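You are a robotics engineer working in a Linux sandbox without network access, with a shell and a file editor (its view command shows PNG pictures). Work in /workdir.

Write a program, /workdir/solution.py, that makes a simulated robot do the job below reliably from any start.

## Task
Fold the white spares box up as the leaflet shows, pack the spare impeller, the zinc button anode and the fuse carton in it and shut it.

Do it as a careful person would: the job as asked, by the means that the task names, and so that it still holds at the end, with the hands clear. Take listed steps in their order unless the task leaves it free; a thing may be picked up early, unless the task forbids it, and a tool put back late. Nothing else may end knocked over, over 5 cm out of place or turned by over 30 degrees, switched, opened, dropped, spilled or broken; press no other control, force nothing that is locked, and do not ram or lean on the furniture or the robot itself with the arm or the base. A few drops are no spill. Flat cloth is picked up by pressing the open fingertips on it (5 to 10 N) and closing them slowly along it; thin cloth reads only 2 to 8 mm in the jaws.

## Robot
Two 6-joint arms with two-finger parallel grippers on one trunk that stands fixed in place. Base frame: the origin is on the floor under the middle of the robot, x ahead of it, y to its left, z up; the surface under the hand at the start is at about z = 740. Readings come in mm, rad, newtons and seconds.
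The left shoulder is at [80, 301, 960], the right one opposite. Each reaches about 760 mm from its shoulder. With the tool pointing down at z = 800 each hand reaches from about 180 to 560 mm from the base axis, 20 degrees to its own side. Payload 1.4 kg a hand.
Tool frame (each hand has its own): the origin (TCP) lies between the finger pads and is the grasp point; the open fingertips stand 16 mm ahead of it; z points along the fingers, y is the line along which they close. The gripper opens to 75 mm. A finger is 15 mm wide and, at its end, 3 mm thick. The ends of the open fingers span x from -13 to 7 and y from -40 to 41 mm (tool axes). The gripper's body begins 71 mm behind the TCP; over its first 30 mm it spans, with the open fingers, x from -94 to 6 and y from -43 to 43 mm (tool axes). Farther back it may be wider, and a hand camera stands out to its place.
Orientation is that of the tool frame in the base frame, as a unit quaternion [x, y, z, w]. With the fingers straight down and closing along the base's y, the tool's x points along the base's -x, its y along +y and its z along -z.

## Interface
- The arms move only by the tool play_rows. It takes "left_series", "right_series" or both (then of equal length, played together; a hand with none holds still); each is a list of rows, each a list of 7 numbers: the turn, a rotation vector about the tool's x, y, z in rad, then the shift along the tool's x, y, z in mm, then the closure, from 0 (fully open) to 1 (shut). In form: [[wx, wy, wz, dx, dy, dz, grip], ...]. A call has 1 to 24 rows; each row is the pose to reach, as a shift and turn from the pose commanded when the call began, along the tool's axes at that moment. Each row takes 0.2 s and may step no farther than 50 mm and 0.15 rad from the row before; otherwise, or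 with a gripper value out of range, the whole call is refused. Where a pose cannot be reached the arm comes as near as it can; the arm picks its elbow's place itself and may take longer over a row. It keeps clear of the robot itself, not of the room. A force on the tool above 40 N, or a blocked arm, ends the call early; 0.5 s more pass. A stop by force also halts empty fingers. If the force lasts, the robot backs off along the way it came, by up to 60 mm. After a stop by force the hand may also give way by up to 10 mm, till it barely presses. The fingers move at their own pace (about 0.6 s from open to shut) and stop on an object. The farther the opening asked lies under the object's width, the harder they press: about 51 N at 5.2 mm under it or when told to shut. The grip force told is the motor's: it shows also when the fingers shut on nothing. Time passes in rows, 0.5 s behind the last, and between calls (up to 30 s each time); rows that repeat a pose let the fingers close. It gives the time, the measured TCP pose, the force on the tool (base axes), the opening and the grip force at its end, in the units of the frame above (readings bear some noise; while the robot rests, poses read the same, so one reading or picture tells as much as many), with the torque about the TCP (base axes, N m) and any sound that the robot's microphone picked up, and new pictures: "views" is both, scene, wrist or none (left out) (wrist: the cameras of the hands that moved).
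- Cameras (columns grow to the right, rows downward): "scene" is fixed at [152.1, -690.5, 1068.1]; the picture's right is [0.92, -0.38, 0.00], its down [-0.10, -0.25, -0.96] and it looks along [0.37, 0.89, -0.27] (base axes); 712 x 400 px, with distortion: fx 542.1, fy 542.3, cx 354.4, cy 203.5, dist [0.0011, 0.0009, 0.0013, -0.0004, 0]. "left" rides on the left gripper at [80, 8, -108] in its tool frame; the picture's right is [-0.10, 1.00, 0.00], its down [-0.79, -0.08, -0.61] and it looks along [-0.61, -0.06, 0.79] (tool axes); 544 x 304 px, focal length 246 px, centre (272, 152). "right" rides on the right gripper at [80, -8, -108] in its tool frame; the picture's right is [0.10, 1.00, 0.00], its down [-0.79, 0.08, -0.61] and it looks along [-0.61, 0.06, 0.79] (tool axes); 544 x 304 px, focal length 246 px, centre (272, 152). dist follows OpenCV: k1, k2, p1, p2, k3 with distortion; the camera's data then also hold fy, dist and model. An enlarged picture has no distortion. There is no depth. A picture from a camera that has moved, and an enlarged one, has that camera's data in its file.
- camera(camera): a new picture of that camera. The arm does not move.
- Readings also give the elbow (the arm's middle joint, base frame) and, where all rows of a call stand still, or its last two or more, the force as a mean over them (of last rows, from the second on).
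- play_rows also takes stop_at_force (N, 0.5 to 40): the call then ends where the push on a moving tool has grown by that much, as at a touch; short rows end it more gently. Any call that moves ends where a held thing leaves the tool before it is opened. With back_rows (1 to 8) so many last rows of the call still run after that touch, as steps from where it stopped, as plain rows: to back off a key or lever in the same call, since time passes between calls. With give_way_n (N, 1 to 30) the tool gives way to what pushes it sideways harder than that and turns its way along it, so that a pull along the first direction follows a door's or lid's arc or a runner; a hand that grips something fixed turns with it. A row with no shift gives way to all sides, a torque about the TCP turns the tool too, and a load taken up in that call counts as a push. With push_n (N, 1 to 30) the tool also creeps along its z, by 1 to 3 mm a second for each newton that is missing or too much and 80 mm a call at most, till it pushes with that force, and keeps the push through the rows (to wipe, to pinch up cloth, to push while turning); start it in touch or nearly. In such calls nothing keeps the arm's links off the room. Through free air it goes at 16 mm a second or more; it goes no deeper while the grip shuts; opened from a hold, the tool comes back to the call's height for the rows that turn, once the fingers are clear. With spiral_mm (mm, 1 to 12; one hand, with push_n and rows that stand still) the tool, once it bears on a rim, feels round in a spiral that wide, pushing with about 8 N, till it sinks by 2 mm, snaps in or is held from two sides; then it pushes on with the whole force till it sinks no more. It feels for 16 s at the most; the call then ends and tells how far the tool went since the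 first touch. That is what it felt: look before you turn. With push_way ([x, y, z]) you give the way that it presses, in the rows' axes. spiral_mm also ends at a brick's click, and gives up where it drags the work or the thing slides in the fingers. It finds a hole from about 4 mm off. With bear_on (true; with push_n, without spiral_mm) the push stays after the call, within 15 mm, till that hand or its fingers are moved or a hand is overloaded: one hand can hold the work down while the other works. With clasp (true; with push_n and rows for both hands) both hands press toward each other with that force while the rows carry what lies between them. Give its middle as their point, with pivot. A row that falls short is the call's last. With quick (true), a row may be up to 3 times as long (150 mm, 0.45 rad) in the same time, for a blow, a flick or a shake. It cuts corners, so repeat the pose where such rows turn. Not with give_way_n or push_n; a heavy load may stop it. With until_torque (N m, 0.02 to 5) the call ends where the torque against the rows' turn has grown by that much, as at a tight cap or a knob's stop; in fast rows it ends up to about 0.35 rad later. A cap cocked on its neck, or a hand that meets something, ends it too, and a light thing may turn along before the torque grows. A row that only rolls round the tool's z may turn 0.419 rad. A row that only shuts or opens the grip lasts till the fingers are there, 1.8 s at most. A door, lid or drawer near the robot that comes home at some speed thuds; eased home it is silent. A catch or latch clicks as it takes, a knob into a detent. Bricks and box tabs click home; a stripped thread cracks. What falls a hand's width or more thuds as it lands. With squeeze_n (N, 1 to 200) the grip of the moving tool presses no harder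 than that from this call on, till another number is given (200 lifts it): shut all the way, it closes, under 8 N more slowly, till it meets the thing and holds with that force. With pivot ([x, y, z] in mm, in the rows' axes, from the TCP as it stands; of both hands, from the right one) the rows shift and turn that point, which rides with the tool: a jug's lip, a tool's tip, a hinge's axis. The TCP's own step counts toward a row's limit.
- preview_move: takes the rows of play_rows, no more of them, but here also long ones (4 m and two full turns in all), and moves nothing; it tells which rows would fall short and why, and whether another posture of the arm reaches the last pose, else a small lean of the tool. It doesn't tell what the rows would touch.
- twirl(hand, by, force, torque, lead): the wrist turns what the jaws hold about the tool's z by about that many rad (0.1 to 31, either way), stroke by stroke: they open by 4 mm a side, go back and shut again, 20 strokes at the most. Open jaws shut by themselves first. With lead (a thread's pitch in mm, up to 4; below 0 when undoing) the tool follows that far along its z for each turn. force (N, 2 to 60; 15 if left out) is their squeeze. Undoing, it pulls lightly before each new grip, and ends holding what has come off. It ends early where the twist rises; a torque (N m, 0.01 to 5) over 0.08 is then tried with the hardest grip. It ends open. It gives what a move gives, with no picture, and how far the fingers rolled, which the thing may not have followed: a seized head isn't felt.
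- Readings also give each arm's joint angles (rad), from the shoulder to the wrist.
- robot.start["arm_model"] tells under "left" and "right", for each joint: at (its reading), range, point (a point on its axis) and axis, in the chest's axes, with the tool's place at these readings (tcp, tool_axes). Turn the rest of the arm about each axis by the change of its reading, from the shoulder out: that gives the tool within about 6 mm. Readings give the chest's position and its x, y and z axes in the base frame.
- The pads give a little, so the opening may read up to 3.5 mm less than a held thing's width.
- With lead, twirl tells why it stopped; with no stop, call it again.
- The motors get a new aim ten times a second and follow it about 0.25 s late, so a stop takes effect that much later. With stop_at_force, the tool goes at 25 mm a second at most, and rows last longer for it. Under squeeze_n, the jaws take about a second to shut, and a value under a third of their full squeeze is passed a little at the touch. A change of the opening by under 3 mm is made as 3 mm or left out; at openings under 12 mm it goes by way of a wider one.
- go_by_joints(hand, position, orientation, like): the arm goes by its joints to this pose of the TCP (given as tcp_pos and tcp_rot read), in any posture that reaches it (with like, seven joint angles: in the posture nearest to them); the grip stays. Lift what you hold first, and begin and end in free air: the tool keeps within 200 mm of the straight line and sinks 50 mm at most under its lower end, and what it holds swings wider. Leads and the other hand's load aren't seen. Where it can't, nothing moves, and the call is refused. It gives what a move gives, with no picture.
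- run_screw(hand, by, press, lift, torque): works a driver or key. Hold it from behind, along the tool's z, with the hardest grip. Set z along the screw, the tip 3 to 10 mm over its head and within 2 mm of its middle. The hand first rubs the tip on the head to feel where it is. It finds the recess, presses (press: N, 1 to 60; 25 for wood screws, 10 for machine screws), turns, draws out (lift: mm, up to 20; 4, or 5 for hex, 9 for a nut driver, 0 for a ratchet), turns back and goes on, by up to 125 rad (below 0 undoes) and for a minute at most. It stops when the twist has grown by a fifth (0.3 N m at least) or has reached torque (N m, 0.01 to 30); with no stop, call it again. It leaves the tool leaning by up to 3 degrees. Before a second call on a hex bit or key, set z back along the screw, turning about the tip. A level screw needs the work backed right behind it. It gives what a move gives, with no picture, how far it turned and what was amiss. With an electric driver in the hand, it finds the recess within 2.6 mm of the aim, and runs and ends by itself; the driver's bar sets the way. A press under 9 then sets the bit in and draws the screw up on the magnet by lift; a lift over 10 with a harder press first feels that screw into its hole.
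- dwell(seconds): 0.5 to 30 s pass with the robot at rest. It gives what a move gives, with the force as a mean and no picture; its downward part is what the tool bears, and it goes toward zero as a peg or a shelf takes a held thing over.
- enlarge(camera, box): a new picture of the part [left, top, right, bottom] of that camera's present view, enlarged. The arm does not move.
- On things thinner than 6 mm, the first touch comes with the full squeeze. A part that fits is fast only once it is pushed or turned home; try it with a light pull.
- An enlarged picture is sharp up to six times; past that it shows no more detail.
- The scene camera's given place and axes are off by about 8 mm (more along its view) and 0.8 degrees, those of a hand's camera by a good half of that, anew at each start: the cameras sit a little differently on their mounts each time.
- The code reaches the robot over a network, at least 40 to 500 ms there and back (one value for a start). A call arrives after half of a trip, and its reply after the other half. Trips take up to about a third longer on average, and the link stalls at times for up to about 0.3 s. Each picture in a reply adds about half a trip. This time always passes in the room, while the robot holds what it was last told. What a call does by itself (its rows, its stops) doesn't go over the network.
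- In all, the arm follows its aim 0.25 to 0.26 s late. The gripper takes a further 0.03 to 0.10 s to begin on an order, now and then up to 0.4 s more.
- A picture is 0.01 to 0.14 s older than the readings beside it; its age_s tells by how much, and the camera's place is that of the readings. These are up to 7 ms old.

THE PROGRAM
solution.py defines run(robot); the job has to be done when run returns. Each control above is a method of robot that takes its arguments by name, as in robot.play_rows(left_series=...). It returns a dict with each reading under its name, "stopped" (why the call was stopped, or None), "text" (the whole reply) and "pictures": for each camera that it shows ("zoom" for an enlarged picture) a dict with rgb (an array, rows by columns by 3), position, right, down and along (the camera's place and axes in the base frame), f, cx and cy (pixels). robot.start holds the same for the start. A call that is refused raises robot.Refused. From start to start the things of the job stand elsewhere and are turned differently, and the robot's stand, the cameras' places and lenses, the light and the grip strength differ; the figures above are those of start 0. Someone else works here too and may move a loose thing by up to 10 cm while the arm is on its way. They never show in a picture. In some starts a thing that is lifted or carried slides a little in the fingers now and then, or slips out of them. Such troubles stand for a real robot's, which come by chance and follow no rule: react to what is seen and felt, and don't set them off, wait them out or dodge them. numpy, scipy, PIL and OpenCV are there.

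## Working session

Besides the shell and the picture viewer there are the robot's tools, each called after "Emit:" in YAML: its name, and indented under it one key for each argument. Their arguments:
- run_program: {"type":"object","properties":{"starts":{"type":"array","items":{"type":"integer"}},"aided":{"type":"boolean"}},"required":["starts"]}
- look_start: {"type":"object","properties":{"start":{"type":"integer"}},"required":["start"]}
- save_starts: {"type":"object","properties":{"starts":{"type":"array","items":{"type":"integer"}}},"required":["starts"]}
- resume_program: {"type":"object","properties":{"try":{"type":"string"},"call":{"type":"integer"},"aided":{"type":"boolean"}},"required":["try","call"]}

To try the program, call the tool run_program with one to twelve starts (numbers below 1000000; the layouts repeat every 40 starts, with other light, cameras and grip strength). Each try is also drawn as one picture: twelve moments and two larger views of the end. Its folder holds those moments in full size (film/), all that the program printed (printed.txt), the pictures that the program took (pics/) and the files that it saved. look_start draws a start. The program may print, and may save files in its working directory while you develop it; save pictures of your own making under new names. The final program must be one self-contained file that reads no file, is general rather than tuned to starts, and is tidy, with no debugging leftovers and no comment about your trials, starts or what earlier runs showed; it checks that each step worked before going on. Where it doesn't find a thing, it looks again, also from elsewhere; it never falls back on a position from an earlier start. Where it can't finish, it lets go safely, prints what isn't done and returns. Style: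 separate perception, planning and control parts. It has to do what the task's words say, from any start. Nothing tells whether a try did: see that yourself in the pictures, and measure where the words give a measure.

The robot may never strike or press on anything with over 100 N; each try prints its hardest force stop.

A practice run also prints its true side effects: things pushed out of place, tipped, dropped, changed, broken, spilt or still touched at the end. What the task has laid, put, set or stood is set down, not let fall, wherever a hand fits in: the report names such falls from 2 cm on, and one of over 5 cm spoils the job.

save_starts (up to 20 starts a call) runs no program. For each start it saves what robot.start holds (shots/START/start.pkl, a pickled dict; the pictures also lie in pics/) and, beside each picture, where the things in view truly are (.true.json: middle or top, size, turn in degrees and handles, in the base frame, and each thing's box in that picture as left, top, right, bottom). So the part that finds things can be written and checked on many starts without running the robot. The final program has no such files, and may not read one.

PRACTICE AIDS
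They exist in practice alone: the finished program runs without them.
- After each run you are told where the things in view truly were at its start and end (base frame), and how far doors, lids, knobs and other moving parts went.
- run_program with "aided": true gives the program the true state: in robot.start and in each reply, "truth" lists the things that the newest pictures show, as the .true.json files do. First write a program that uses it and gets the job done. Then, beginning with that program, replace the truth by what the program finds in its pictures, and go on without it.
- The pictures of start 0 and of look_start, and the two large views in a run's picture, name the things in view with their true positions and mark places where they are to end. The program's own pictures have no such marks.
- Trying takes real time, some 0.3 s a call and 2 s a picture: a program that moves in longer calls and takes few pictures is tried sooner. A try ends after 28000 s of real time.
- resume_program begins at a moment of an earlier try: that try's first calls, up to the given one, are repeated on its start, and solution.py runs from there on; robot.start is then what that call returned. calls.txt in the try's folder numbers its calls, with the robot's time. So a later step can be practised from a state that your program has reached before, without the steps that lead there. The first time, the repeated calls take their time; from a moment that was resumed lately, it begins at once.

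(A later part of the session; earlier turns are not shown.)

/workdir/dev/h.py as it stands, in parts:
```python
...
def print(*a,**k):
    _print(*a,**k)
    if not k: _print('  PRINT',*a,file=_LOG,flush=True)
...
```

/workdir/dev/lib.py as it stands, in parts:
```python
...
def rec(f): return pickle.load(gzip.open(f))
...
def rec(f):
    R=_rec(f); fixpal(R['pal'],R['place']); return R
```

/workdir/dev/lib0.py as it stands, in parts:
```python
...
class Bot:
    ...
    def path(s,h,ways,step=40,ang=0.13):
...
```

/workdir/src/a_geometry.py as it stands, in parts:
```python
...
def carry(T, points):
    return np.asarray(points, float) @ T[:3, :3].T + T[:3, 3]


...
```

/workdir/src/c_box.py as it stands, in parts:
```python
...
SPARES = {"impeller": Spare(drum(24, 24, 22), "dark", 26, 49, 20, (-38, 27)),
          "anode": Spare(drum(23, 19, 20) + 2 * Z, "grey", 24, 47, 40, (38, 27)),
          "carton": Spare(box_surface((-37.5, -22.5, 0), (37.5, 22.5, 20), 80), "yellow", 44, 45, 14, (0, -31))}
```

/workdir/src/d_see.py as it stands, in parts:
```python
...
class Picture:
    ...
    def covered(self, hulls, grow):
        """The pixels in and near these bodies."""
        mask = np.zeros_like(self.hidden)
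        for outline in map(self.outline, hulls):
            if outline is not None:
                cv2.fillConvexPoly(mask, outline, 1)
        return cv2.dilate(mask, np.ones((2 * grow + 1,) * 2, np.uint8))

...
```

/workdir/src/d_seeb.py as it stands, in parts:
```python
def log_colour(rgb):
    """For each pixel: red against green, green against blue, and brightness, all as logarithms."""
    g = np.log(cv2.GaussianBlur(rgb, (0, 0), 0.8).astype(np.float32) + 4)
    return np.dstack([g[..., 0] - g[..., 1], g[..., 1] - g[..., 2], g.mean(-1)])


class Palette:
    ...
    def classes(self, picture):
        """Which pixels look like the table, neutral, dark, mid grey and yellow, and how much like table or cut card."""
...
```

Emit:
run_program:
  starts: [269,263,264,241,266,259,240,242,244,245,246,250]
  aided: true

```text
start 269: the program ran to its end; ended at 1647 s after 581 calls; force stops 0; side effects: spares bench stock is still touched; picture: runs/097_start269/film.png
truly, at the start (base frame, mm): white spares box middle [294.0, -216.0, 741.0], turned -55.0 degrees; spare impeller middle [310.0, 36.0, 751.0], turned -51.0 degrees; white spares box inside top [295.0, -215.0, 743.0], turned -55.0 degrees; zinc button anode middle [572.0, -13.0, 750.0], turned -95.0 degrees; white spares box left back ear middle [307.0, -56.0, 741.0], turned to 0.0 degrees (shut 90.0, open 0.0); white spares box left side middle [223.0, -115.0, 741.0], turned to 0.0 degrees (shut 90.0, open 0.0); white spares box left lid wing middle [396.0, -6.0, 741.0], turned to 0.0 degrees (shut 90.0, open 0.0); white spares box back wall middle [378.0, -156.0, 741.0], turned to -0.0 degrees (shut 90.0, open 0.0); white spares box right front ear middle [281.0, -375.0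, 741.0], turned to -0.0 degrees (shut 90.0, open 0.0); white spares box left front ear middle [139.0, -174.0, 741.0], turned to -0.0 degrees (shut 90.0, open 0.0); white spares box front wall middle [210.0, -275.0, 741.0], turned to -0.0 degrees (shut 90.0, open 0.0); white spares box wall top middle [185.0, -293.0, 741.0], turned to -0.0 degrees (shut 90.0, open 0.0); white spares box lid middle [459.0, -100.0, 741.0], turned to 0.0 degrees (shut 90.0, open 0.0); white spares box inner wall middle [161.0, -309.0, 741.0], turned to -0.0 degrees (shut 90.0, open 0.0); white spares box right side middle [365.0, -316.0, 741.0], turned to 0.0 degrees (shut 90.0, open 0.0); white spares box lid flap middle [535.0, -46.0, 741.0], turned to 0.0 degrees (shut 90.0, open 0.0)
truly, at the end (base frame, mm): white spares box middle [426.0, -88.0, 741.0], turned -2.0 degrees; spare impeller middle [384.0, -127.0, 754.0], turned -38.0 degrees; white spares box inside top [426.0, -87.0, 743.0], turned -2.0 degrees; zinc button anode middle [458.0, -118.0, 753.0], turned -62.0 degrees; fine line tape middle [252.0, -899.0, 752.0], turned -132.0 degrees; white spares box lid flap middle [434.0, 154.0, 859.0], turned to 73.3 degrees (shut 90.0, open 0.0)
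truly, parts that move: white spares box left back ear turns from 90 (shut) to 0 (open) degrees: 0 at the start, -27.9 to 146.3 on the way, 87.2 at the end; white spares box left side turns from 90 (shut) to 0 (open) degrees: 0 at the start, 0 to 146.9 on the way, 89.2 at the end; white spares box left lid wing turns from 90 (shut) to 0 (open) degrees: 0 at the start, 0 to 149.6 on the way, 89.3 at the end; white spares box back wall turns from 90 (shut) to 0 (open) degrees: -0 at the start, -1.3 to 85.6 on the way, 28.3 at the end; white spares box right front ear turns from 90 (shut) to 0 (open) degrees: -0 at the start, -26.3 to 144.8 on the way, 89.6 at the end; white spares box left front ear turns from 90 (shut) to 0 (open) degrees: -0 at the start, -29.3 to 145.3 on the way, 89.6 at the end; white spares box front wall turns from 90 (shut) to 0 (open) degrees: -0 at the start, -0.1 to 90.5 on the way, 89.5 at the end; white spares box wall top turns from 90 (shut) to 0 (open) degrees: -0 at the start, -0 to 98.1 on the way, 87.8 at the end
A try failed, as the carton is not in the jaws
A try failed, as the fingers do not get down to the table
A try failed, as the fingers do not get down to the table
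A try failed, as the carton is not in the jaws
FAILED pack the carton 581 Trouble('all tries have failed')

start 263: the program ran to its end; ended at 1615 s after 573 calls; force stops 0; side effects: none; picture: runs/097_start263/film.png
truly, at the start (base frame, mm): white spares box middle [527.0, 37.0, 741.0], turned 157.0 degrees; spare impeller middle [525.0, 357.0, 751.0], turned -77.0 degrees; white spares box inside top [527.0, 36.0, 743.0], turned 157.0 degrees; zinc button anode middle [721.0, 238.0, 750.0], turned -2.0 degrees; fuse carton middle [510.0, -398.0, 750.0], turned 57.0 degrees; white spares box right lid wing middle [345.0, -108.0, 741.0], turned to 0.0 degrees (shut 90.0, open 0.0); white spares box right side middle [414.0, 85.0, 741.0], turned to 0.0 degrees (shut 90.0, open 0.0); white spares box right front ear middle [453.0, 179.0, 741.0], turned to -0.0 degrees (shut 90.0, open 0.0); white spares box right back ear middle [374.0, -10.0, 741.0], turned to 0.0 degrees (shut 90.0, open 0.0); white spares box lid middle [450.0, -149.0, 741.0], turned to 0.0 degrees (shut 90.0, open 0.0); white spares box lid flap middle [414.0, -235.0, 741.0], turned to 0.0 degrees (shut 90.0, open 0.0); white spares box back wall middle [488.0, -58.0, 741.0], turned to -0.0 degrees (shut 90.0, open 0.0); white spares box front wall middle [567.0, 132.0, 741.0], turned to -0.0 degrees (shut 90.0, open 0.0); white spares box wall top middle [579.0, 160.0, 741.0], turned to -0.0 degrees (shut 90.0, open 0.0); white spares box inner wall middle [590.0, 187.0, 741.0], turned to -0.0 degrees (shut 90.0, open 0.0); white spares box left lid wing middle [552.0, -195.0, 741.0], turned to 0.0 degrees (shut 90.0, open 0.0)
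truly, at the end (base frame, mm): white spares box wall top middle [411.0, 195.0, 795.0], turned to 88.5 degrees (shut 90.0, open 0.0)
truly, parts that move: white spares box right lid wing turns from 90 (shut) to 0 (open) degrees: 0 at the start, 0 to 149.3 on the way, 89 at the end; white spares box right side turns from 90 (shut) to 0 (open) degrees: 0 at the start, 0 to 147.2 on the way, 89.3 at the end; white spares box right front ear turns from 90 (shut) to 0 (open) degrees: -0 at the start, -30.5 to 145.2 on the way, 89.6 at the end; white spares box right back ear turns from 90 (shut) to 0 (open) degrees: 0 at the start, -29.3 to 145.7 on the way, 89.4 at the end; white spares box lid turns from 90 (shut) to 0 (open) degrees: 0 at the start, -0.3 to 92.5 on the way, 92.5 at the end; white spares box lid flap turns from 90 (shut) to 0 (open) degrees: 0 at the start, -19.9 to 122.2 on the way, 87.2 at the end; white spares box back wall turns from 90 (shut) to 0 (open) degrees: -0 at the start, -0.8 to 90.5 on the way, 87.6 at the end; white spares box front wall turns from 90 (shut) to 0 (open) degrees: -0 at the start, -0.1 to 90.5 on the way, 89.5 at the end
A try failed, as the anode had to be moved first
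ALL DONE 572

start 264: the program ran to its end; ended at 1575 s after 537 calls; force stops 0; side effects: none; picture: runs/097_start264/film.png
truly, at the start (base frame, mm): white spares box middle [506.0, 249.0, 741.0], turned 159.0 degrees; spare impeller middle [529.0, 576.0, 751.0], turned 9.0 degrees; white spares box inside top [506.0, 248.0, 743.0], turned 159.0 degrees; zinc button anode middle [667.0, 449.0, 750.0], turned 61.0 degrees; fuse carton middle [597.0, -87.0, 750.0], turned -154.0 degrees; white spares box right lid wing middle [327.0, 99.0, 741.0], turned to 0.0 degrees (shut 90.0, open 0.0); white spares box right front ear middle [429.0, 389.0, 741.0], turned to -0.0 degrees (shut 90.0, open 0.0); white spares box lid flap middle [399.0, -25.0, 741.0], turned to 0.0 degrees (shut 90.0, open 0.0); white spares box right side middle [392.0, 294.0, 741.0], turned to 0.0 degrees (shut 90.0, open 0.0); white spares box lid middle [433.0, 62.0, 741.0], turned to 0.0 degrees (shut 90.0, open 0.0); white spares box right back ear middle [354.0, 198.0, 741.0], turned to 0.0 degrees (shut 90.0, open 0.0); white spares box front wall middle [544.0, 345.0, 741.0], turned to -0.0 degrees (shut 90.0, open 0.0); white spares box wall top middle [555.0, 373.0, 741.0], turned to -0.0 degrees (shut 90.0, open 0.0); white spares box back wall middle [469.0, 153.0, 741.0], turned to -0.0 degrees (shut 90.0, open 0.0); white spares box inner wall middle [565.0, 401.0, 741.0], turned to -0.0 degrees (shut 90.0, open 0.0); white spares box left lid wing middle [536.0, 18.0, 741.0], turned to 0.0 degrees (shut 90.0, open 0.0)
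truly, at the end (base frame, mm): white spares box wall top middle [407.0, 180.0, 795.0], turned to 88.5 degrees (shut 90.0, open 0.0)
truly, parts that move: white spares box right lid wing turns from 90 (shut) to 0 (open) degrees: 0 at the start, 0 to 150.4 on the way, 89.7 at the end; white spares box right front ear turns from 90 (shut) to 0 (open) degrees: -0 at the start, -29.8 to 145.4 on the way, 89.6 at the end; white spares box lid flap turns from 90 (shut) to 0 (open) degrees: 0 at the start, -16.8 to 123.2 on the way, 88.5 at the end; white spares box right side turns from 90 (shut) to 0 (open) degrees: 0 at the start, 0 to 147 on the way, 89.3 at the end; white spares box lid turns from 90 (shut) to 0 (open) degrees: 0 at the start, -0.2 to 91 on the way, 91 at the end; white spares box right back ear turns from 90 (shut) to 0 (open) degrees: 0 at the start, -28.3 to 145.7 on the way, 89.4 at the end; white spares box front wall turns from 90 (shut) to 0 (open) degrees: -0 at the start, -0.1 to 90.5 on the way, 89.5 at the end; white spares box wall top turns from 90 (shut) to 0 (open) degrees: -0 at the start, -0 to 98.2 on the way, 88.5 at the end
ALL DONE 536

start 241: the program ran to its end; ended at 1431 s after 517 calls; force stops 0; side effects: none; picture: runs/097_start241/film.png
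truly, at the start (base frame, mm): white spares box middle [437.0, 131.0, 741.0], turned 159.0 degrees; spare impeller middle [671.0, 283.0, 751.0], turned 45.0 degrees; white spares box inside top [436.0, 129.0, 743.0], turned 159.0 degrees; zinc button anode middle [447.0, 436.0, 750.0], turned 92.0 degrees; fuse carton middle [308.0, -288.0, 750.0], turned -90.0 degrees; white spares box right lid wing middle [260.0, -21.0, 741.0], turned to 0.0 degrees (shut 90.0, open 0.0); white spares box right back ear middle [286.0, 78.0, 741.0], turned to 0.0 degrees (shut 90.0, open 0.0); white spares box lid middle [366.0, -57.0, 741.0], turned to 0.0 degrees (shut 90.0, open 0.0); white spares box back wall middle [401.0, 34.0, 741.0], turned to -0.0 degrees (shut 90.0, open 0.0); white spares box lid flap middle [333.0, -145.0, 741.0], turned to 0.0 degrees (shut 90.0, open 0.0); white spares box right front ear middle [358.0, 270.0, 741.0], turned to -0.0 degrees (shut 90.0, open 0.0); white spares box right side middle [322.0, 174.0, 741.0], turned to 0.0 degrees (shut 90.0, open 0.0); white spares box left lid wing middle [470.0, -100.0, 741.0], turned to 0.0 degrees (shut 90.0, open 0.0); white spares box front wall middle [473.0, 228.0, 741.0], turned to -0.0 degrees (shut 90.0, open 0.0); white spares box left back ear middle [516.0, -8.0, 741.0], turned to 0.0 degrees (shut 90.0, open 0.0); white spares box wall top middle [484.0, 256.0, 741.0], turned to -0.0 degrees (shut 90.0, open 0.0)
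truly, at the end (base frame, mm): white spares box wall top middle [399.0, 193.0, 795.0], turned to 87.8 degrees (shut 90.0, open 0.0); white spares box front wall middle [399.0, 196.0, 768.0], turned to 89.5 degrees (shut 90.0, open 0.0); white spares box lid flap middle [400.0, 185.0, 775.0], turned to 88.1 degrees (shut 90.0, open 0.0); white spares box inner wall middle [400.0, 189.0, 769.0], turned to 91.4 degrees (shut 90.0, open 0.0)
truly, parts that move: white spares box right lid wing turns from 90 (shut) to 0 (open) degrees: 0 at the start, 0 to 149.5 on the way, 89.1 at the end; white spares box right back ear turns from 90 (shut) to 0 (open) degrees: 0 at the start, -29 to 145.9 on the way, 89.4 at the end; white spares box lid turns from 90 (shut) to 0 (open) degrees: 0 at the start, -0.3 to 91.5 on the way, 91.5 at the end; white spares box back wall turns from 90 (shut) to 0 (open) degrees: -0 at the start, -0.6 to 90.5 on the way, 87.5 at the end; white spares box lid flap turns from 90 (shut) to 0 (open) degrees: 0 at the start, -18.1 to 122.8 on the way, 88.1 at the end; white spares box right front ear turns from 90 (shut) to 0 (open) degrees: -0 at the start, -30.2 to 145 on the way, 89.6 at the end; white spares box right side turns from 90 (shut) to 0 (open) degrees: 0 at the start, 0 to 147.1 on the way, 89.3 at the end; white spares box left lid wing turns from 90 (shut) to 0 (open) degrees: 0 at the start, 0 to 150.9 on the way, 89.5 at the end
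ALL DONE 516

start 266: the program ran to its end; ended at 1667 s after 525 calls; force stops 0; side effects: none; picture: runs/097_start266/film.png
truly, at the start (base frame, mm): white spares box middle [457.0, 136.0, 741.0], turned -156.0 degrees; spare impeller middle [646.0, 432.0, 751.0], turned -143.0 degrees; white spares box inside top [458.0, 134.0, 743.0], turned -156.0 degrees; zinc button anode middle [412.0, 430.0, 750.0], turned -24.0 degrees; fuse carton middle [348.0, -158.0, 750.0], turned 151.0 degrees; white spares box inner wall middle [392.0, 285.0, 741.0], turned to -0.0 degrees (shut 90.0, open 0.0); white spares box wall top middle [404.0, 258.0, 741.0], turned to -0.0 degrees (shut 90.0, open 0.0); white spares box front wall middle [416.0, 230.0, 741.0], turned to -0.0 degrees (shut 90.0, open 0.0); white spares box right back ear middle [385.0, -7.0, 741.0], turned to 0.0 degrees (shut 90.0, open 0.0); white spares box right side middle [344.0, 86.0, 741.0], turned to 0.0 degrees (shut 90.0, open 0.0); white spares box right front ear middle [303.0, 180.0, 741.0], turned to -0.0 degrees (shut 90.0, open 0.0); white spares box left front ear middle [529.0, 279.0, 741.0], turned to -0.0 degrees (shut 90.0, open 0.0); white spares box right lid wing middle [436.0, -97.0, 741.0], turned to 0.0 degrees (shut 90.0, open 0.0); white spares box back wall middle [498.0, 41.0, 741.0], turned to -0.0 degrees (shut 90.0, open 0.0); white spares box left side middle [570.0, 185.0, 741.0], turned to 0.0 degrees (shut 90.0, open 0.0); white spares box lid middle [538.0, -49.0, 741.0], turned to 0.0 degrees (shut 90.0, open 0.0)
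truly, at the end (base frame, mm): white spares box wall top middle [401.0, 189.0, 795.0], turned to 87.4 degrees (shut 90.0, open 0.0); white spares box front wall middle [401.0, 193.0, 768.0], turned to 89.5 degrees (shut 90.0, open 0.0); white spares box inner wall middle [402.0, 186.0, 769.0], turned to 91.8 degrees (shut 90.0, open 0.0); white spares box lid flap middle [402.0, 182.0, 771.0], turned to 90.0 degrees (shut 90.0, open 0.0)
truly, parts that move: white spares box inner wall turns from 90 (shut) to 0 (open) degrees: -0 at the start, -0.1 to 109.5 on the way, 91.8 at the end; white spares box wall top turns from 90 (shut) to 0 (open) degrees: -0 at the start, -0 to 97.9 on the way, 87.4 at the end; white spares box front wall turns from 90 (shut) to 0 (open) degrees: -0 at the start, -0.1 to 90.4 on the way, 89.5 at the end; white spares box right back ear turns from 90 (shut) to 0 (open) degrees: 0 at the start, -26.1 to 145.7 on the way, 89.7 at the end; white spares box right side turns from 90 (shut) to 0 (open) degrees: 0 at the start, 0 to 145.6 on the way, 89.3 at the end; white spares box right front ear turns from 90 (shut) to 0 (open) degrees: -0 at the start, -27.1 to 145.4 on the way, 89.6 at the end; white spares box left front ear turns from 90 (shut) to 0 (open) degrees: -0 at the start, -27.2 to 145.4 on the way, 89.6 at the end; white spares box right lid wing turns from 90 (shut) to 0 (open) degrees: 0 at the start, 0 to 148.7 on the way, 88.7 at the end
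ALL DONE 524

start 259: the program ran to its end; ended at 1471 s after 529 calls; force stops 0; side effects: none; picture: runs/097_start259/film.png
truly, at the start (base frame, mm): white spares box middle [328.0, 103.0, 741.0], turned 168.0 degrees; spare impeller middle [658.0, 338.0, 751.0], turned 78.0 degrees; white spares box inside top [328.0, 102.0, 743.0], turned 168.0 degrees; zinc button anode middle [344.0, 357.0, 750.0], turned -93.0 degrees; fuse carton middle [332.0, -306.0, 750.0], turned 179.0 degrees; white spares box lid middle [285.0, -93.0, 741.0], turned to -0.0 degrees (shut 90.0, open 0.0); white spares box back wall middle [306.0, 2.0, 741.0], turned to -0.0 degrees (shut 90.0, open 0.0); white spares box lid flap middle [265.0, -185.0, 741.0], turned to 0.0 degrees (shut 90.0, open 0.0); white spares box right back ear middle [186.0, 29.0, 741.0], turned to 0.0 degrees (shut 90.0, open 0.0); white spares box left lid wing middle [394.0, -120.0, 741.0], turned to 0.0 degrees (shut 90.0, open 0.0); white spares box left back ear middle [426.0, -23.0, 741.0], turned to 0.0 degrees (shut 90.0, open 0.0); white spares box wall top middle [356.0, 233.0, 741.0], turned to -0.0 degrees (shut 90.0, open 0.0); white spares box inner wall middle [362.0, 262.0, 741.0], turned to -0.0 degrees (shut 90.0, open 0.0); white spares box front wall middle [350.0, 204.0, 741.0], turned to -0.0 degrees (shut 90.0, open 0.0); white spares box right front ear middle [230.0, 230.0, 741.0], turned to -0.0 degrees (shut 90.0, open 0.0); white spares box right side middle [208.0, 129.0, 741.0], turned to 0.0 degrees (shut 90.0, open 0.0)
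truly, at the end (base frame, mm): white spares box middle [408.0, 114.0, 741.0], turned -173.0 degrees; white spares box right front ear middle [332.0, 179.0, 768.0], turned to 89.6 degrees (shut 90.0, open 0.0); white spares box wall top middle [399.0, 187.0, 795.0], turned to 88.0 degrees (shut 90.0, open 0.0)
truly, parts that move: white spares box lid turns from 90 (shut) to 0 (open) degrees: -0 at the start, -0.7 to 90.5 on the way, 90.5 at the end; white spares box back wall turns from 90 (shut) to 0 (open) degrees: -0 at the start, -0.8 to 90.5 on the way, 87.5 at the end; white spares box lid flap turns from 90 (shut) to 0 (open) degrees: 0 at the start, -17 to 122.8 on the way, 88.9 at the end; white spares box right back ear turns from 90 (shut) to 0 (open) degrees: 0 at the start, -28 to 145.8 on the way, 89.4 at the end; white spares box left lid wing turns from 90 (shut) to 0 (open) degrees: 0 at the start, -0.1 to 149.9 on the way, 89.3 at the end; white spares box left back ear turns from 90 (shut) to 0 (open) degrees: 0 at the start, -23.7 to 145.4 on the way, 89.4 at the end; white spares box wall top turns from 90 (shut) to 0 (open) degrees: -0 at the start, -0 to 98.3 on the way, 88 at the end; white spares box inner wall turns from 90 (shut) to 0 (open) degrees: -0 at the start, -0 to 110.5 on the way, 91.2 at the end
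ALL DONE 528

start 240: the program ran to its end; ended at 1486 s after 500 calls; force stops 0; side effects: none; picture: runs/097_start240/film.png
truly, at the start (base frame, mm): white spares box middle [339.0, 159.0, 741.0], turned -164.0 degrees; spare impeller middle [280.0, 553.0, 751.0], turned 15.0 degrees; white spares box inside top [339.0, 157.0, 743.0], turned -164.0 degrees; zinc button anode middle [557.0, 515.0, 750.0], turned -74.0 degrees; fuse carton middle [620.0, -159.0, 750.0], turned 25.0 degrees; white spares box right back ear middle [249.0, 26.0, 741.0], turned to 0.0 degrees (shut 90.0, open 0.0); white spares box inner wall middle [294.0, 315.0, 741.0], turned to -0.0 degrees (shut 90.0, open 0.0); white spares box right side middle [220.0, 125.0, 741.0], turned to 0.0 degrees (shut 90.0, open 0.0); white spares box back wall middle [367.0, 60.0, 741.0], turned to -0.0 degrees (shut 90.0, open 0.0); white spares box wall top middle [302.0, 287.0, 741.0], turned to -0.0 degrees (shut 90.0, open 0.0); white spares box right lid wing middle [287.0, -69.0, 741.0], turned to 0.0 degrees (shut 90.0, open 0.0); white spares box front wall middle [310.0, 258.0, 741.0], turned to -0.0 degrees (shut 90.0, open 0.0); white spares box lid middle [394.0, -35.0, 741.0], turned to 0.0 degrees (shut 90.0, open 0.0); white spares box right front ear middle [192.0, 223.0, 741.0], turned to -0.0 degrees (shut 90.0, open 0.0); white spares box left front ear middle [429.0, 291.0, 741.0], turned to -0.0 degrees (shut 90.0, open 0.0); white spares box left back ear middle [485.0, 94.0, 741.0], turned to 0.0 degrees (shut 90.0, open 0.0)
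truly, at the end (base frame, mm): white spares box wall top middle [352.0, 213.0, 795.0], turned to 88.2 degrees (shut 90.0, open 0.0); white spares box front wall middle [351.0, 216.0, 768.0], turned to 89.5 degrees (shut 90.0, open 0.0); white spares box lid flap middle [353.0, 205.0, 776.0], turned to 88.6 degrees (shut 90.0, open 0.0); white spares box inner wall middle [352.0, 209.0, 769.0], turned to 91.0 degrees (shut 90.0, open 0.0)
truly, parts that move: white spares box right back ear turns from 90 (shut) to 0 (open) degrees: 0 at the start, -28.1 to 145.2 on the way, 89.4 at the end; white spares box inner wall turns from 90 (shut) to 0 (open) degrees: -0 at the start, -0.1 to 110.2 on the way, 91 at the end; white spares box right side turns from 90 (shut) to 0 (open) degrees: 0 at the start, 0 to 146.9 on the way, 89.3 at the end; white spares box back wall turns from 90 (shut) to 0 (open) degrees: -0 at the start, -1.3 to 90.5 on the way, 87.5 at the end; white spares box wall top turns from 90 (shut) to 0 (open) degrees: -0 at the start, -0 to 97.9 on the way, 88.2 at the end; white spares box right lid wing turns from 90 (shut) to 0 (open) degrees: 0 at the start, 0 to 149.4 on the way, 89.1 at the end; white spares box front wall turns from 90 (shut) to 0 (open) degrees: -0 at the start, -0.1 to 90.4 on the way, 89.5 at the end; white spares box lid turns from 90 (shut) to 0 (open) degrees: 0 at the start, -0.4 to 90.9 on the way, 90.9 at the end
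ALL DONE 499

start 242: the program ran to its end; ended at 1438 s after 502 calls; force stops 0; side effects: none; picture: runs/097_start242/film.png
truly, at the start (base frame, mm): white spares box middle [411.0, 135.0, 741.0], turned -180.0 degrees; spare impeller middle [514.0, 459.0, 751.0], turned -167.0 degrees; white spares box inside top [411.0, 133.0, 743.0], turned -180.0 degrees; zinc button anode middle [379.0, 529.0, 750.0], turned 3.0 degrees; fuse carton middle [383.0, -322.0, 750.0], turned 122.0 degrees; white spares box right back ear middle [289.0, 32.0, 741.0], turned to 0.0 degrees (shut 90.0, open 0.0); white spares box right lid wing middle [300.0, -70.0, 741.0], turned to 0.0 degrees (shut 90.0, open 0.0); white spares box inner wall middle [410.0, 297.0, 741.0], turned to -0.0 degrees (shut 90.0, open 0.0); white spares box wall top middle [411.0, 268.0, 741.0], turned to -0.0 degrees (shut 90.0, open 0.0); white spares box right front ear middle [288.0, 237.0, 741.0], turned to -0.0 degrees (shut 90.0, open 0.0); white spares box front wall middle [411.0, 238.0, 741.0], turned to -0.0 degrees (shut 90.0, open 0.0); white spares box right side middle [288.0, 134.0, 741.0], turned to 0.0 degrees (shut 90.0, open 0.0); white spares box back wall middle [412.0, 32.0, 741.0], turned to -0.0 degrees (shut 90.0, open 0.0); white spares box lid middle [413.0, -66.0, 741.0], turned to 0.0 degrees (shut 90.0, open 0.0); white spares box left front ear middle [534.0, 238.0, 741.0], turned to -0.0 degrees (shut 90.0, open 0.0); white spares box lid flap middle [413.0, -160.0, 741.0], turned to 0.0 degrees (shut 90.0, open 0.0)
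truly, at the end (base frame, mm): white spares box middle [403.0, 104.0, 741.0], turned -174.0 degrees; white spares box wall top middle [395.0, 177.0, 795.0], turned to 88.2 degrees (shut 90.0, open 0.0); white spares box front wall middle [395.0, 180.0, 768.0], turned to 89.5 degrees (shut 90.0, open 0.0)
truly, parts that move: white spares box right back ear turns from 90 (shut) to 0 (open) degrees: 0 at the start, -28.3 to 145.9 on the way, 89.4 at the end; white spares box right lid wing turns from 90 (shut) to 0 (open) degrees: 0 at the start, 0 to 149.1 on the way, 88.9 at the end; white spares box inner wall turns from 90 (shut) to 0 (open) degrees: -0 at the start, -0 to 104.8 on the way, 91.1 at the end; white spares box wall top turns from 90 (shut) to 0 (open) degrees: -0 at the start, -0 to 98.2 on the way, 88.2 at the end; white spares box right front ear turns from 90 (shut) to 0 (open) degrees: -0 at the start, -29.7 to 145.4 on the way, 89.6 at the end; white spares box front wall turns from 90 (shut) to 0 (open) degrees: -0 at the start, -0.1 to 90.5 on the way, 89.5 at the end; white spares box right side turns from 90 (shut) to 0 (open) degrees: 0 at the start, 0 to 147 on the way, 89.3 at the end; white spares box back wall turns from 90 (shut) to 0 (open) degrees: -0 at the start, -0.4 to 90.5 on the way, 87.5 at the end
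ALL DONE 501

start 244: the program ran to its end; ended at 1506 s after 567 calls; force stops 0; side effects: none; picture: runs/097_start244/film.png
truly, at the start (base frame, mm): white spares box middle [430.0, 92.0, 741.0], turned 176.0 degrees; spare impeller middle [457.0, 414.0, 751.0], turned -48.0 degrees; white spares box inside top [430.0, 90.0, 743.0], turned 176.0 degrees; zinc button anode middle [607.0, 432.0, 750.0], turned -51.0 degrees; fuse carton middle [347.0, -310.0, 750.0], turned 28.0 degrees; white spares box right back ear middle [300.0, -2.0, 741.0], turned to 0.0 degrees (shut 90.0, open 0.0); white spares box right lid wing middle [304.0, -105.0, 741.0], turned to 0.0 degrees (shut 90.0, open 0.0); white spares box right side middle [307.0, 100.0, 741.0], turned to 0.0 degrees (shut 90.0, open 0.0); white spares box back wall middle [423.0, -11.0, 741.0], turned to -0.0 degrees (shut 90.0, open 0.0); white spares box lid middle [416.0, -109.0, 741.0], turned to 0.0 degrees (shut 90.0, open 0.0); white spares box lid flap middle [410.0, -202.0, 741.0], turned to 0.0 degrees (shut 90.0, open 0.0); white spares box right front ear middle [314.0, 202.0, 741.0], turned to -0.0 degrees (shut 90.0, open 0.0); white spares box left lid wing middle [528.0, -120.0, 741.0], turned to 0.0 degrees (shut 90.0, open 0.0); white spares box left back ear middle [546.0, -19.0, 741.0], turned to 0.0 degrees (shut 90.0, open 0.0); white spares box front wall middle [437.0, 195.0, 741.0], turned to -0.0 degrees (shut 90.0, open 0.0); white spares box left side middle [553.0, 84.0, 741.0], turned to 0.0 degrees (shut 90.0, open 0.0)
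truly, at the end (base frame, mm): 
truly, parts that move: white spares box right back ear turns from 90 (shut) to 0 (open) degrees: 0 at the start, -28.3 to 146.4 on the way, 89.6 at the end; white spares box right lid wing turns from 90 (shut) to 0 (open) degrees: 0 at the start, 0 to 149.3 on the way, 89 at the end; white spares box right side turns from 90 (shut) to 0 (open) degrees: 0 at the start, 0 to 147 on the way, 89.4 at the end; white spares box back wall turns from 90 (shut) to 0 (open) degrees: -0 at the start, -0.4 to 90.5 on the way, 89.7 at the end; white spares box lid turns from 90 (shut) to 0 (open) degrees: 0 at the start, -0.3 to 91.5 on the way, 91.5 at the end; white spares box lid flap turns from 90 (shut) to 0 (open) degrees: 0 at the start, -13.4 to 123.1 on the way, 88.6 at the end; white spares box right front ear turns from 90 (shut) to 0 (open) degrees: -0 at the start, -29.6 to 145 on the way, 89.6 at the end; white spares box left lid wing turns from 90 (shut) to 0 (open) degrees: 0 at the start, -0.5 to 149.3 on the way, 89.1 at the end
A try failed, as stopped in row 4 (right hand): the held thing left the tool; the commanded pose is now the measured one
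A try failed, as stopped in row 7 (left hand): the held thing left the tool; the commanded pose is now the measured one
ALL DONE 565

start 245: the program ran to its end; ended at 1500 s after 545 calls; force stops 1, the hardest at 40 N; side effects: none; picture: runs/097_start245/film.png
truly, at the start (base frame, mm): white spares box middle [418.0, 140.0, 741.0], turned 166.0 degrees; spare impeller middle [384.0, 403.0, 751.0], turned -117.0 degrees; white spares box inside top [417.0, 139.0, 743.0], turned 166.0 degrees; zinc button anode middle [517.0, 379.0, 750.0], turned 95.0 degrees; fuse carton middle [569.0, -293.0, 750.0], turned 22.0 degrees; white spares box right lid wing middle [260.0, -32.0, 741.0], turned to 0.0 degrees (shut 90.0, open 0.0); white spares box right front ear middle [323.0, 269.0, 741.0], turned to -0.0 degrees (shut 90.0, open 0.0); white spares box lid middle [370.0, -55.0, 741.0], turned to 0.0 degrees (shut 90.0, open 0.0); white spares box right side middle [298.0, 170.0, 741.0], turned to 0.0 degrees (shut 90.0, open 0.0); white spares box lid flap middle [347.0, -146.0, 741.0], turned to 0.0 degrees (shut 90.0, open 0.0); white spares box right back ear middle [274.0, 70.0, 741.0], turned to 0.0 degrees (shut 90.0, open 0.0); white spares box front wall middle [442.0, 241.0, 741.0], turned to -0.0 degrees (shut 90.0, open 0.0); white spares box back wall middle [393.0, 40.0, 741.0], turned to -0.0 degrees (shut 90.0, open 0.0); white spares box wall top middle [450.0, 270.0, 741.0], turned to -0.0 degrees (shut 90.0, open 0.0); white spares box inner wall middle [457.0, 298.0, 741.0], turned to -0.0 degrees (shut 90.0, open 0.0); white spares box left lid wing middle [478.0, -85.0, 741.0], turned to 0.0 degrees (shut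 90.0, open 0.0)
truly, at the end (base frame, mm): white spares box wall top middle [422.0, 180.0, 795.0], turned to 87.7 degrees (shut 90.0, open 0.0)
truly, parts that move: white spares box right lid wing turns from 90 (shut) to 0 (open) degrees: 0 at the start, 0 to 149.8 on the way, 89.3 at the end; white spares box right front ear turns from 90 (shut) to 0 (open) degrees: -0 at the start, -28.5 to 145.1 on the way, 89.6 at the end; white spares box lid turns from 90 (shut) to 0 (open) degrees: 0 at the start, -0.3 to 91.6 on the way, 91.3 at the end; white spares box right side turns from 90 (shut) to 0 (open) degrees: 0 at the start, 0 to 146.7 on the way, 89.3 at the end; white spares box lid flap turns from 90 (shut) to 0 (open) degrees: 0 at the start, -17.3 to 123.4 on the way, 88.3 at the end; white spares box right back ear turns from 90 (shut) to 0 (open) degrees: 0 at the start, -27.9 to 146.3 on the way, 89.4 at the end; white spares box front wall turns from 90 (shut) to 0 (open) degrees: -0 at the start, -0.1 to 90.5 on the way, 89.5 at the end; white spares box back wall turns from 90 (shut) to 0 (open) degrees: -0 at the start, -1 to 90.5 on the way, 87.5 at the end
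ALL DONE 544

start 246: the program ran to its end; ended at 1523 s after 535 calls; force stops 0; side effects: none; picture: runs/097_start246/film.png
truly, at the start (base frame, mm): white spares box middle [348.0, 54.0, 741.0], turned 141.0 degrees; white spares box inside top [347.0, 53.0, 743.0], turned 141.0 degrees; zinc button anode middle [521.0, 269.0, 750.0], turned 124.0 degrees; fuse carton middle [259.0, -348.0, 750.0], turned 143.0 degrees; white spares box back wall middle [283.0, -26.0, 741.0], turned to -0.0 degrees (shut 90.0, open 0.0); white spares box lid middle [221.0, -102.0, 741.0], turned to 0.0 degrees (shut 90.0, open 0.0); white spares box right back ear middle [188.0, 52.0, 741.0], turned to 0.0 degrees (shut 90.0, open 0.0); white spares box right lid wing middle [132.0, -34.0, 741.0], turned to 0.0 degrees (shut 90.0, open 0.0); white spares box left back ear middle [379.0, -103.0, 741.0], turned to 0.0 degrees (shut 90.0, open 0.0); white spares box right front ear middle [317.0, 211.0, 741.0], turned to -0.0 degrees (shut 90.0, open 0.0); white spares box left lid wing middle [306.0, -175.0, 741.0], turned to 0.0 degrees (shut 90.0, open 0.0); white spares box right side middle [252.0, 132.0, 741.0], turned to 0.0 degrees (shut 90.0, open 0.0); white spares box lid flap middle [162.0, -175.0, 741.0], turned to 0.0 degrees (shut 90.0, open 0.0); white spares box left side middle [443.0, -23.0, 741.0], turned to 0.0 degrees (shut 90.0, open 0.0); white spares box wall top middle [431.0, 158.0, 741.0], turned to -0.0 degrees (shut 90.0, open 0.0); white spares box front wall middle [413.0, 134.0, 741.0], turned to -0.0 degrees (shut 90.0, open 0.0)
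truly, at the end (base frame, mm): white spares box wall top middle [395.0, 174.0, 795.0], turned to 87.7 degrees (shut 90.0, open 0.0); white spares box front wall middle [394.0, 177.0, 768.0], turned to 89.5 degrees (shut 90.0, open 0.0)
truly, parts that move: white spares box back wall turns from 90 (shut) to 0 (open) degrees: -0 at the start, -1 to 90.5 on the way, 87.5 at the end; white spares box lid turns from 90 (shut) to 0 (open) degrees: 0 at the start, -0.3 to 90.7 on the way, 90.7 at the end; white spares box right back ear turns from 90 (shut) to 0 (open) degrees: 0 at the start, -27.9 to 145.2 on the way, 89.4 at the end; white spares box right lid wing turns from 90 (shut) to 0 (open) degrees: 0 at the start, 0 to 149.6 on the way, 89.2 at the end; white spares box left back ear turns from 90 (shut) to 0 (open) degrees: 0 at the start, -22.2 to 145.6 on the way, 89.4 at the end; white spares box right front ear turns from 90 (shut) to 0 (open) degrees: -0 at the start, -29.1 to 145.8 on the way, 89.6 at the end; white spares box left lid wing turns from 90 (shut) to 0 (open) degrees: 0 at the start, 0 to 149.9 on the way, 89.4 at the end; white spares box right side turns from 90 (shut) to 0 (open) degrees: 0 at the start, 0 to 146.8 on the way, 89.3 at the end
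ALL DONE 533

start 250: the program ran to its end; ended at 1511 s after 535 calls; force stops 0; side effects: none; picture: runs/097_start250/film.png
truly, at the start (base frame, mm): white spares box middle [376.0, -18.0, 741.0], turned 158.0 degrees; spare impeller middle [306.0, 328.0, 751.0], turned -43.0 degrees; white spares box inside top [375.0, -20.0, 743.0], turned 158.0 degrees; zinc button anode middle [419.0, 272.0, 750.0], turned 75.0 degrees; fuse carton middle [377.0, -424.0, 750.0], turned 145.0 degrees; white spares box back wall middle [337.0, -114.0, 741.0], turned to -0.0 degrees (shut 90.0, open 0.0); white spares box right front ear middle [300.0, 123.0, 741.0], turned to -0.0 degrees (shut 90.0, open 0.0); white spares box right back ear middle [223.0, -67.0, 741.0], turned to 0.0 degrees (shut 90.0, open 0.0); white spares box inner wall middle [436.0, 133.0, 741.0], turned to -0.0 degrees (shut 90.0, open 0.0); white spares box lid middle [300.0, -205.0, 741.0], turned to -0.0 degrees (shut 90.0, open 0.0); white spares box wall top middle [425.0, 105.0, 741.0], turned to -0.0 degrees (shut 90.0, open 0.0); white spares box right side middle [261.0, 28.0, 741.0], turned to 0.0 degrees (shut 90.0, open 0.0); white spares box front wall middle [414.0, 78.0, 741.0], turned to -0.0 degrees (shut 90.0, open 0.0); white spares box left back ear middle [451.0, -159.0, 741.0], turned to 0.0 degrees (shut 90.0, open 0.0); white spares box right lid wing middle [195.0, -166.0, 741.0], turned to 0.0 degrees (shut 90.0, open 0.0); white spares box left side middle [490.0, -64.0, 741.0], turned to 0.0 degrees (shut 90.0, open 0.0)
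truly, at the end (base frame, mm): white spares box wall top middle [405.0, 191.0, 795.0], turned to 88.2 degrees (shut 90.0, open 0.0); white spares box front wall middle [405.0, 194.0, 768.0], turned to 89.5 degrees (shut 90.0, open 0.0); white spares box lid flap middle [406.0, 182.0, 775.0], turned to 88.3 degrees (shut 90.0, open 0.0); white spares box inner wall middle [406.0, 187.0, 769.0], turned to 91.1 degrees (shut 90.0, open 0.0)
truly, parts that move: white spares box back wall turns from 90 (shut) to 0 (open) degrees: -0 at the start, -0.4 to 90.5 on the way, 87.5 at the end; white spares box right front ear turns from 90 (shut) to 0 (open) degrees: -0 at the start, -28.1 to 145.1 on the way, 89.6 at the end; white spares box right back ear turns from 90 (shut) to 0 (open) degrees: 0 at the start, -27.9 to 145.4 on the way, 89.4 at the end; white spares box inner wall turns from 90 (shut) to 0 (open) degrees: -0 at the start, -0 to 110.4 on the way, 91.1 at the end; white spares box lid turns from 90 (shut) to 0 (open) degrees: -0 at the start, -0.3 to 91.3 on the way, 91.3 at the end; white spares box wall top turns from 90 (shut) to 0 (open) degrees: -0 at the start, -0 to 98 on the way, 88.2 at the end; white spares box right side turns from 90 (shut) to 0 (open) degrees: 0 at the start, 0 to 146.6 on the way, 89.4 at the end; white spares box front wall turns from 90 (shut) to 0 (open) degrees: -0 at the start, -0.1 to 90.5 on the way, 89.5 at the end
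ALL DONE 534
```

```bash
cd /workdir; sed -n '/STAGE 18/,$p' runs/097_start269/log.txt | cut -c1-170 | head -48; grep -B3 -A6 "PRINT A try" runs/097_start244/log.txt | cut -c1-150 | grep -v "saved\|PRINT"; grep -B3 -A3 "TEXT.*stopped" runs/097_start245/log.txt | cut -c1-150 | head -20
```

```text
STAGE 18 pack the carton call 500 clock 1474 18:24:51
  spares 503 r carton(254,-836,163.5) err[ 197.8 -374.6]
  spares 507 r carton(264,-833,-8.2) err[ 206.8 -371.6]
   felt table 509 [ 0.5 -0.9  3.3] [ 0.9 -0.9 -5.5]
   felt table 511 [-0.5  2.4  0.2] [ 0.4 -0.6 -3.7]
  PRINT A try failed, as the carton is not in the jaws
  look 518 l1 (416,-88,-1.8) mis 0.63 d0.8  [2s] err(-1.2,-0.9,0.2) lid:8/1
  spares 520 r carton(244,-850,12.0) err[ 187.3 -388.1]
  spares 522 r carton(244,-849,11.2) err[ 187.3 -387.6]
  spares 529 r carton(256,-856,11.2) err[ 199.3 -394.6]
  PRINT A try failed, as the fingers do not get down to the table
  look 536 l1 (416,-87,-1.7) mis 0.66 d0.8  [1s] err(-0.9,-0.0,0.2) lid:7/1
  spares 538 r carton(256,-854,0.0) err[ 199.3 -392.1]
  spares 542 r carton(265,-864,12.0) err[ 208.3 -402.6]
  spares 547 r carton(268,-864,6.0) err[ 211.6 -402.3]
  PRINT A try failed, as the fingers do not get down to the table
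  look 554 l1 (417,-87,-1.6) mis 0.65 d0.8  [1s] err(-0.0,0.1,0.4) lid:7/1
  spares 556 r carton(256,-854,0.0) err[ 199.3 -392.1]
  spares 563 r carton(265,-864,12.0) err[ 208.3 -402.6]
  spares 568 r carton(265,-870,21.0) err[ 207.9 -408.7]
  spares 570 r carton(256,-854,12.0) err[ 199.3 -392.1]
  spares 575 r carton(266,-862,12.0) err[ 209.8 -401.1]
   felt table 577 [ 1.8 -0.6  5.5] [ 0.4  0.1 -3.2]
   felt table 579 [-0.1  1.3  0.5] [-0.1  0.4 -1.8]
  PRINT A try failed, as the carton is not in the jaws
  PRINT FAILED pack the carton 581 Trouble('all tries have failed')
FAILED pack the carton Traceback (most recent call last):
  File "solution.py", line 2973, in run
    log(f"STAGE {k} {what} call {r.calls} clock {job.arms.reply['clock']:.0f} {time.strftime('%H:%M:%S')}"); job.persist(action,TRIES)
                                                                                                             ~~~~~~~~~~~^^^^^^^^^^^^^^
  File "solution.py", line 2538, in persist
    raise Trouble("all tries have failed")
sol.Trouble: all tries have failed

  spares 68 r carton(340,-312,27.0) err[ 0.8 -3.1]
   felt table 70 [-1.   1.2 -1.3] [ 0.2 -0.1 -5.5]
   TEXT 72 stopped in row 4 (right hand): the held thing left the tool; the commanded pose is now the measured one
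   TEXT 73 stopped in row 1 (right hand): the held thing left the tool; the commanded pose is now the measured one
  look 81 l1 (422,94,176.0) mis 0.60 d0.8  [2s] err(0.1,-1.6,-0.1) 
  spares 83 r carton(342,-314,24.8) err[ 1.8 -2.6]
  spares 85 r carton(342,-314,25.5) err[ 1.3 -2.6]
  spares 90 r carton(342,-314,25.5) err[ 1.8 -2.1]
   felt table 92 [ 0.3  1.5 -1.7] [ 0.1 -0.1 -5.5]
--
   felt table 451 [-3.9 -5.  -1.8] [ 0.7  0.4 -4.3]
  grasp anode 453 ('left', '(597,429,-165.9)', 20, '->', '(467,139,95.9)', 47.4)
   TEXT 454 stopped in row 7 (left hand): the held thing left the tool; the commanded pose is now the measured one
  look 460 l1 (432,103,-174.5) mis 0.91 d0.8  [2s] err(0.1,-0.7,-0.5) 
  spares 462 l anode(579,380,0.0) err[0.7 0.8]
  spares 464 l anode(579,378,0.0) err[ 0.7 -1.2]
  spares 469 l anode(578,380,0.0) err[0.2 0.8]
   felt table 471 [-1.8  3.5 -2.5] [ 0.4 -0.  -4.1]
  grasp anode 473 ('left', '(575,379,-171.5)', 20, '->', '(466,139,95.5)', 47.4)
  look 148 l2 (395,37,172.0) mis 0.65 d0.7 s-=82 fE-=-0 [6s] err(-0.5,-0.9,-0.1) s-:82/82 fE-:-0/-0
  saved 2 148
STAGE 3 raise the sides call 148 clock 355 18:10:06
   TEXT 164 stopped in row 14 (right hand): the force on the tool passed its limit at 40 N 
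  script raise_side 148-166 w26.5
  look 169 l1 (398,32,169.0) mis 0.85 d0.9 s+=81 fE+=-3 [2s] err(1.4,0.4,-0.2) s+:81/80 fE+:-3/-3
  saved 3 169
--
  look 311 l1 (399,39,173.6) mis 0.89 d0.8 f=39 [2s] err(1.2,0.2,0.3) f:39/37
  saved 10 311
STAGE 11 lock the inner wall call 311 clock 836 18:16:37
   TEXT 318 stopped in row 12 (left hand): the held thing left the tool; the commanded pose is now the measured one
  script roll_over 311-320 w28.7
  script squeeze_wall 320-322 w16.0
  script squeeze_wall 322-324 w8.5
```

View /workdir/runs/097_start269/film.png

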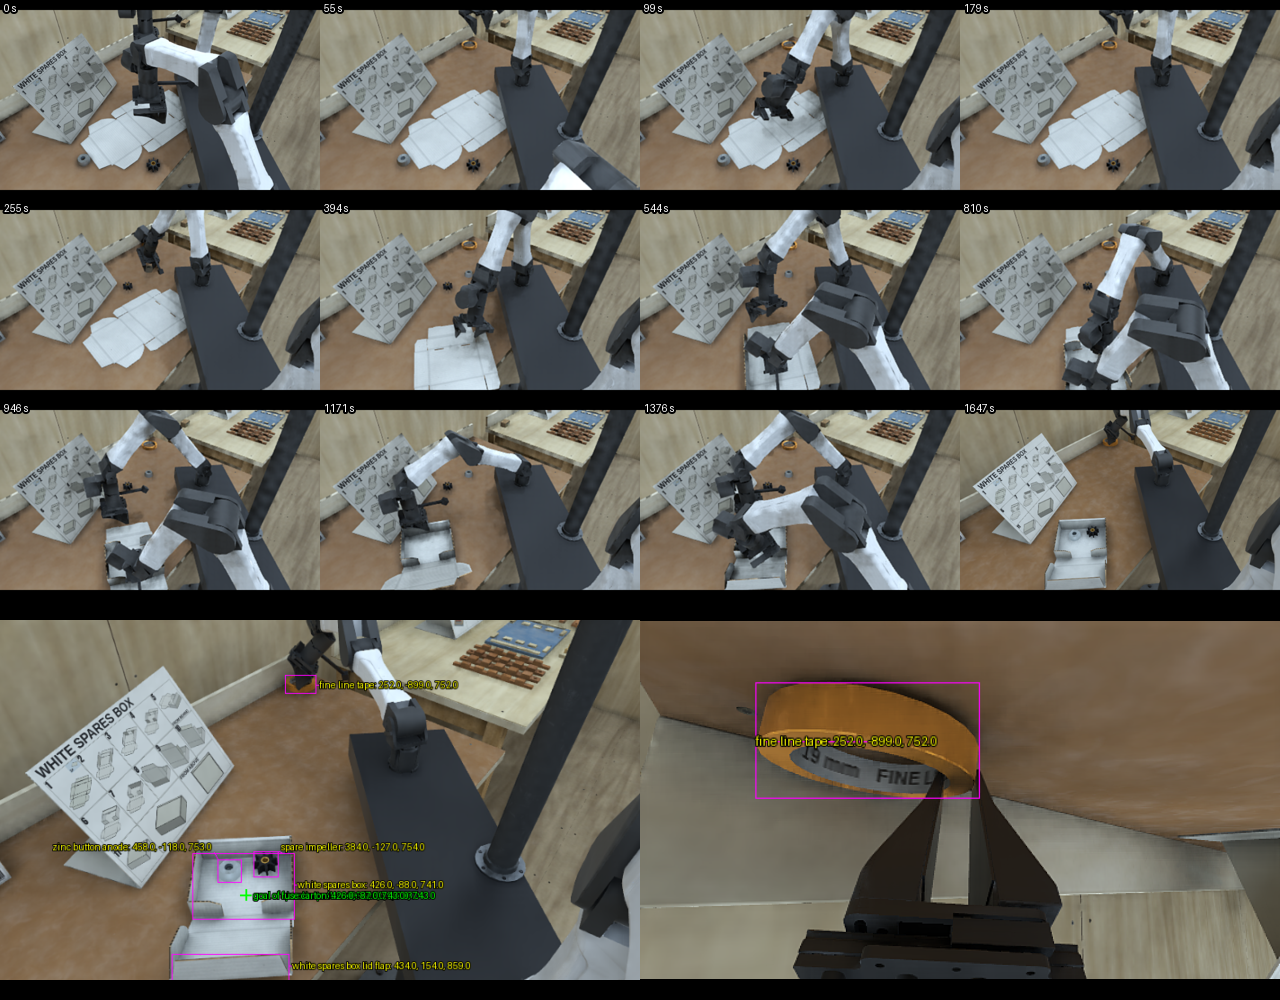

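```bash
cd /workdir && cat > /tmp/a.py <<'E'
import sys; sys.path.insert(0,'/workdir/dev')
from lib import *
def stats(f):
    R=rec(f); p=R['pic']
    if 'carton' not in R['found']: return None
    pal=R['pal'][p.camera]; c=log_colour(p.rgb); cl=pal.classes(p)
    m=(p.covered([carry(R['spares']['carton'],SPARES['carton'].hull)],0)>0)
    y=m&cl['yellow']; d=(c-pal.white)[y]
    t=R['true'].get('carton'); wrong=t is not None and np.linalg.norm(t[0][:2]-R['spares']['carton'][:2,3])>60
    r=d[:,0]/d[:,1]
    return wrong,np.r_[np.median(d[:,0]),np.median(d[:,1]),np.percentile(r,[10,50,90]),y.sum()/m.sum(),(cl['dark']&m).sum()/m.sum(),(pal.table-pal.white)[:2]]
A={0:[],1:[]}
for f in sorted(glob.glob('runs/09[027]_*/spare*.gz')):
    s=stats(f)
    if s: A[int(s[0])].append(s[1])
for k,a in A.items(): print(k,len(a)); print(np.percentile(a,[0,5,50,95,100],axis=0))
E
python3 /tmp/a.py; sed -n 1,22p runs/097_start269/log.txt | cut -c1-150
```

```text
0 149
[[0.13 0.57 0.13 0.15 0.23 0.21 0.   0.22 0.21]
 [0.15 0.71 0.14 0.16 0.24 0.47 0.06 0.23 0.22]
 [0.18 0.95 0.16 0.19 0.28 0.63 0.18 0.24 0.25]
 [0.2  1.12 0.19 0.24 0.32 0.68 0.36 0.28 0.32]
 [0.24 1.15 0.25 0.28 0.33 0.72 0.48 0.28 0.34]]
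1 16
[[0.4  0.76 0.46 0.49 0.51 0.24 0.03 0.23 0.24]
 [0.4  0.76 0.46 0.49 0.51 0.24 0.08 0.24 0.25]
 [0.48 0.95 0.49 0.51 0.53 0.45 0.23 0.27 0.31]
 [0.49 0.97 0.52 0.54 0.58 0.53 0.41 0.27 0.32]
 [0.49 0.97 0.52 0.55 0.58 0.54 0.41 0.28 0.32]]
STAGE 0 look over the table call 0 clock 0 18:05:01
  calibrate left 3-17 (289,-215,-54.7) true (294,-216,-54.8) misfit 0.74 tips True
  calibrate right 28-42 (287,-216,-54.7) true (294,-216,-54.8) misfit 0.78 tips True
  spares 56 r
  spares 58 r
  spares 60 r carton(250,-834,-9.7) err[ 191.6 -371.1]
  spares 62 r
  spares 64 r carton(248,-835,-9.0) err[ 190.6 -372.6]
  spares 66 r carton(251,-834,-6.7) err[ 193.1 -371.6]
  spares 68 l impeller(302,38,0.0) err[-0.2  1.5]
  spares 72 r anode(564,-13,0.0) err[-0.7 -0.4]
  leaflet (540,-285,-24.0) table -34.00000000000001 [ 178.2 -633.6] [818.2 666.4] tray (372,12,6.0)=17 | lid (400,48,6.0)=24 | wing- (474,-74,6.0)=21 
  saved 0 72
STAGE 1 lay the flat box within reach call 72 clock 164 18:07:44
  spares 75 l impeller(302,37,0.0) err[-0.7  1. ]
  spares 81 r impeller(304,36,0.0) err[1.8 0.5]
   felt table 83 [-0.7 -6.1  0.2] [ 0.7  2.  -7.3]
  grasp impeller 85 ('right', '(303,31,-100.6)', 20, '->', '(395,-438,157.6)', 48.4)
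  spares 94 r anode(563,-12,0.0) err[-1.2  0.1]
  spares 99 r anode(563,-14,0.0) err[-1.2 -1.4]
   felt table 101 [-5.4 -4.9 -3.1] [ 0.9  0.6 -4.2]
   felt table 103 [-4.3 -2.1 -0.4] [ 1.4  0.9 -5.1]
```

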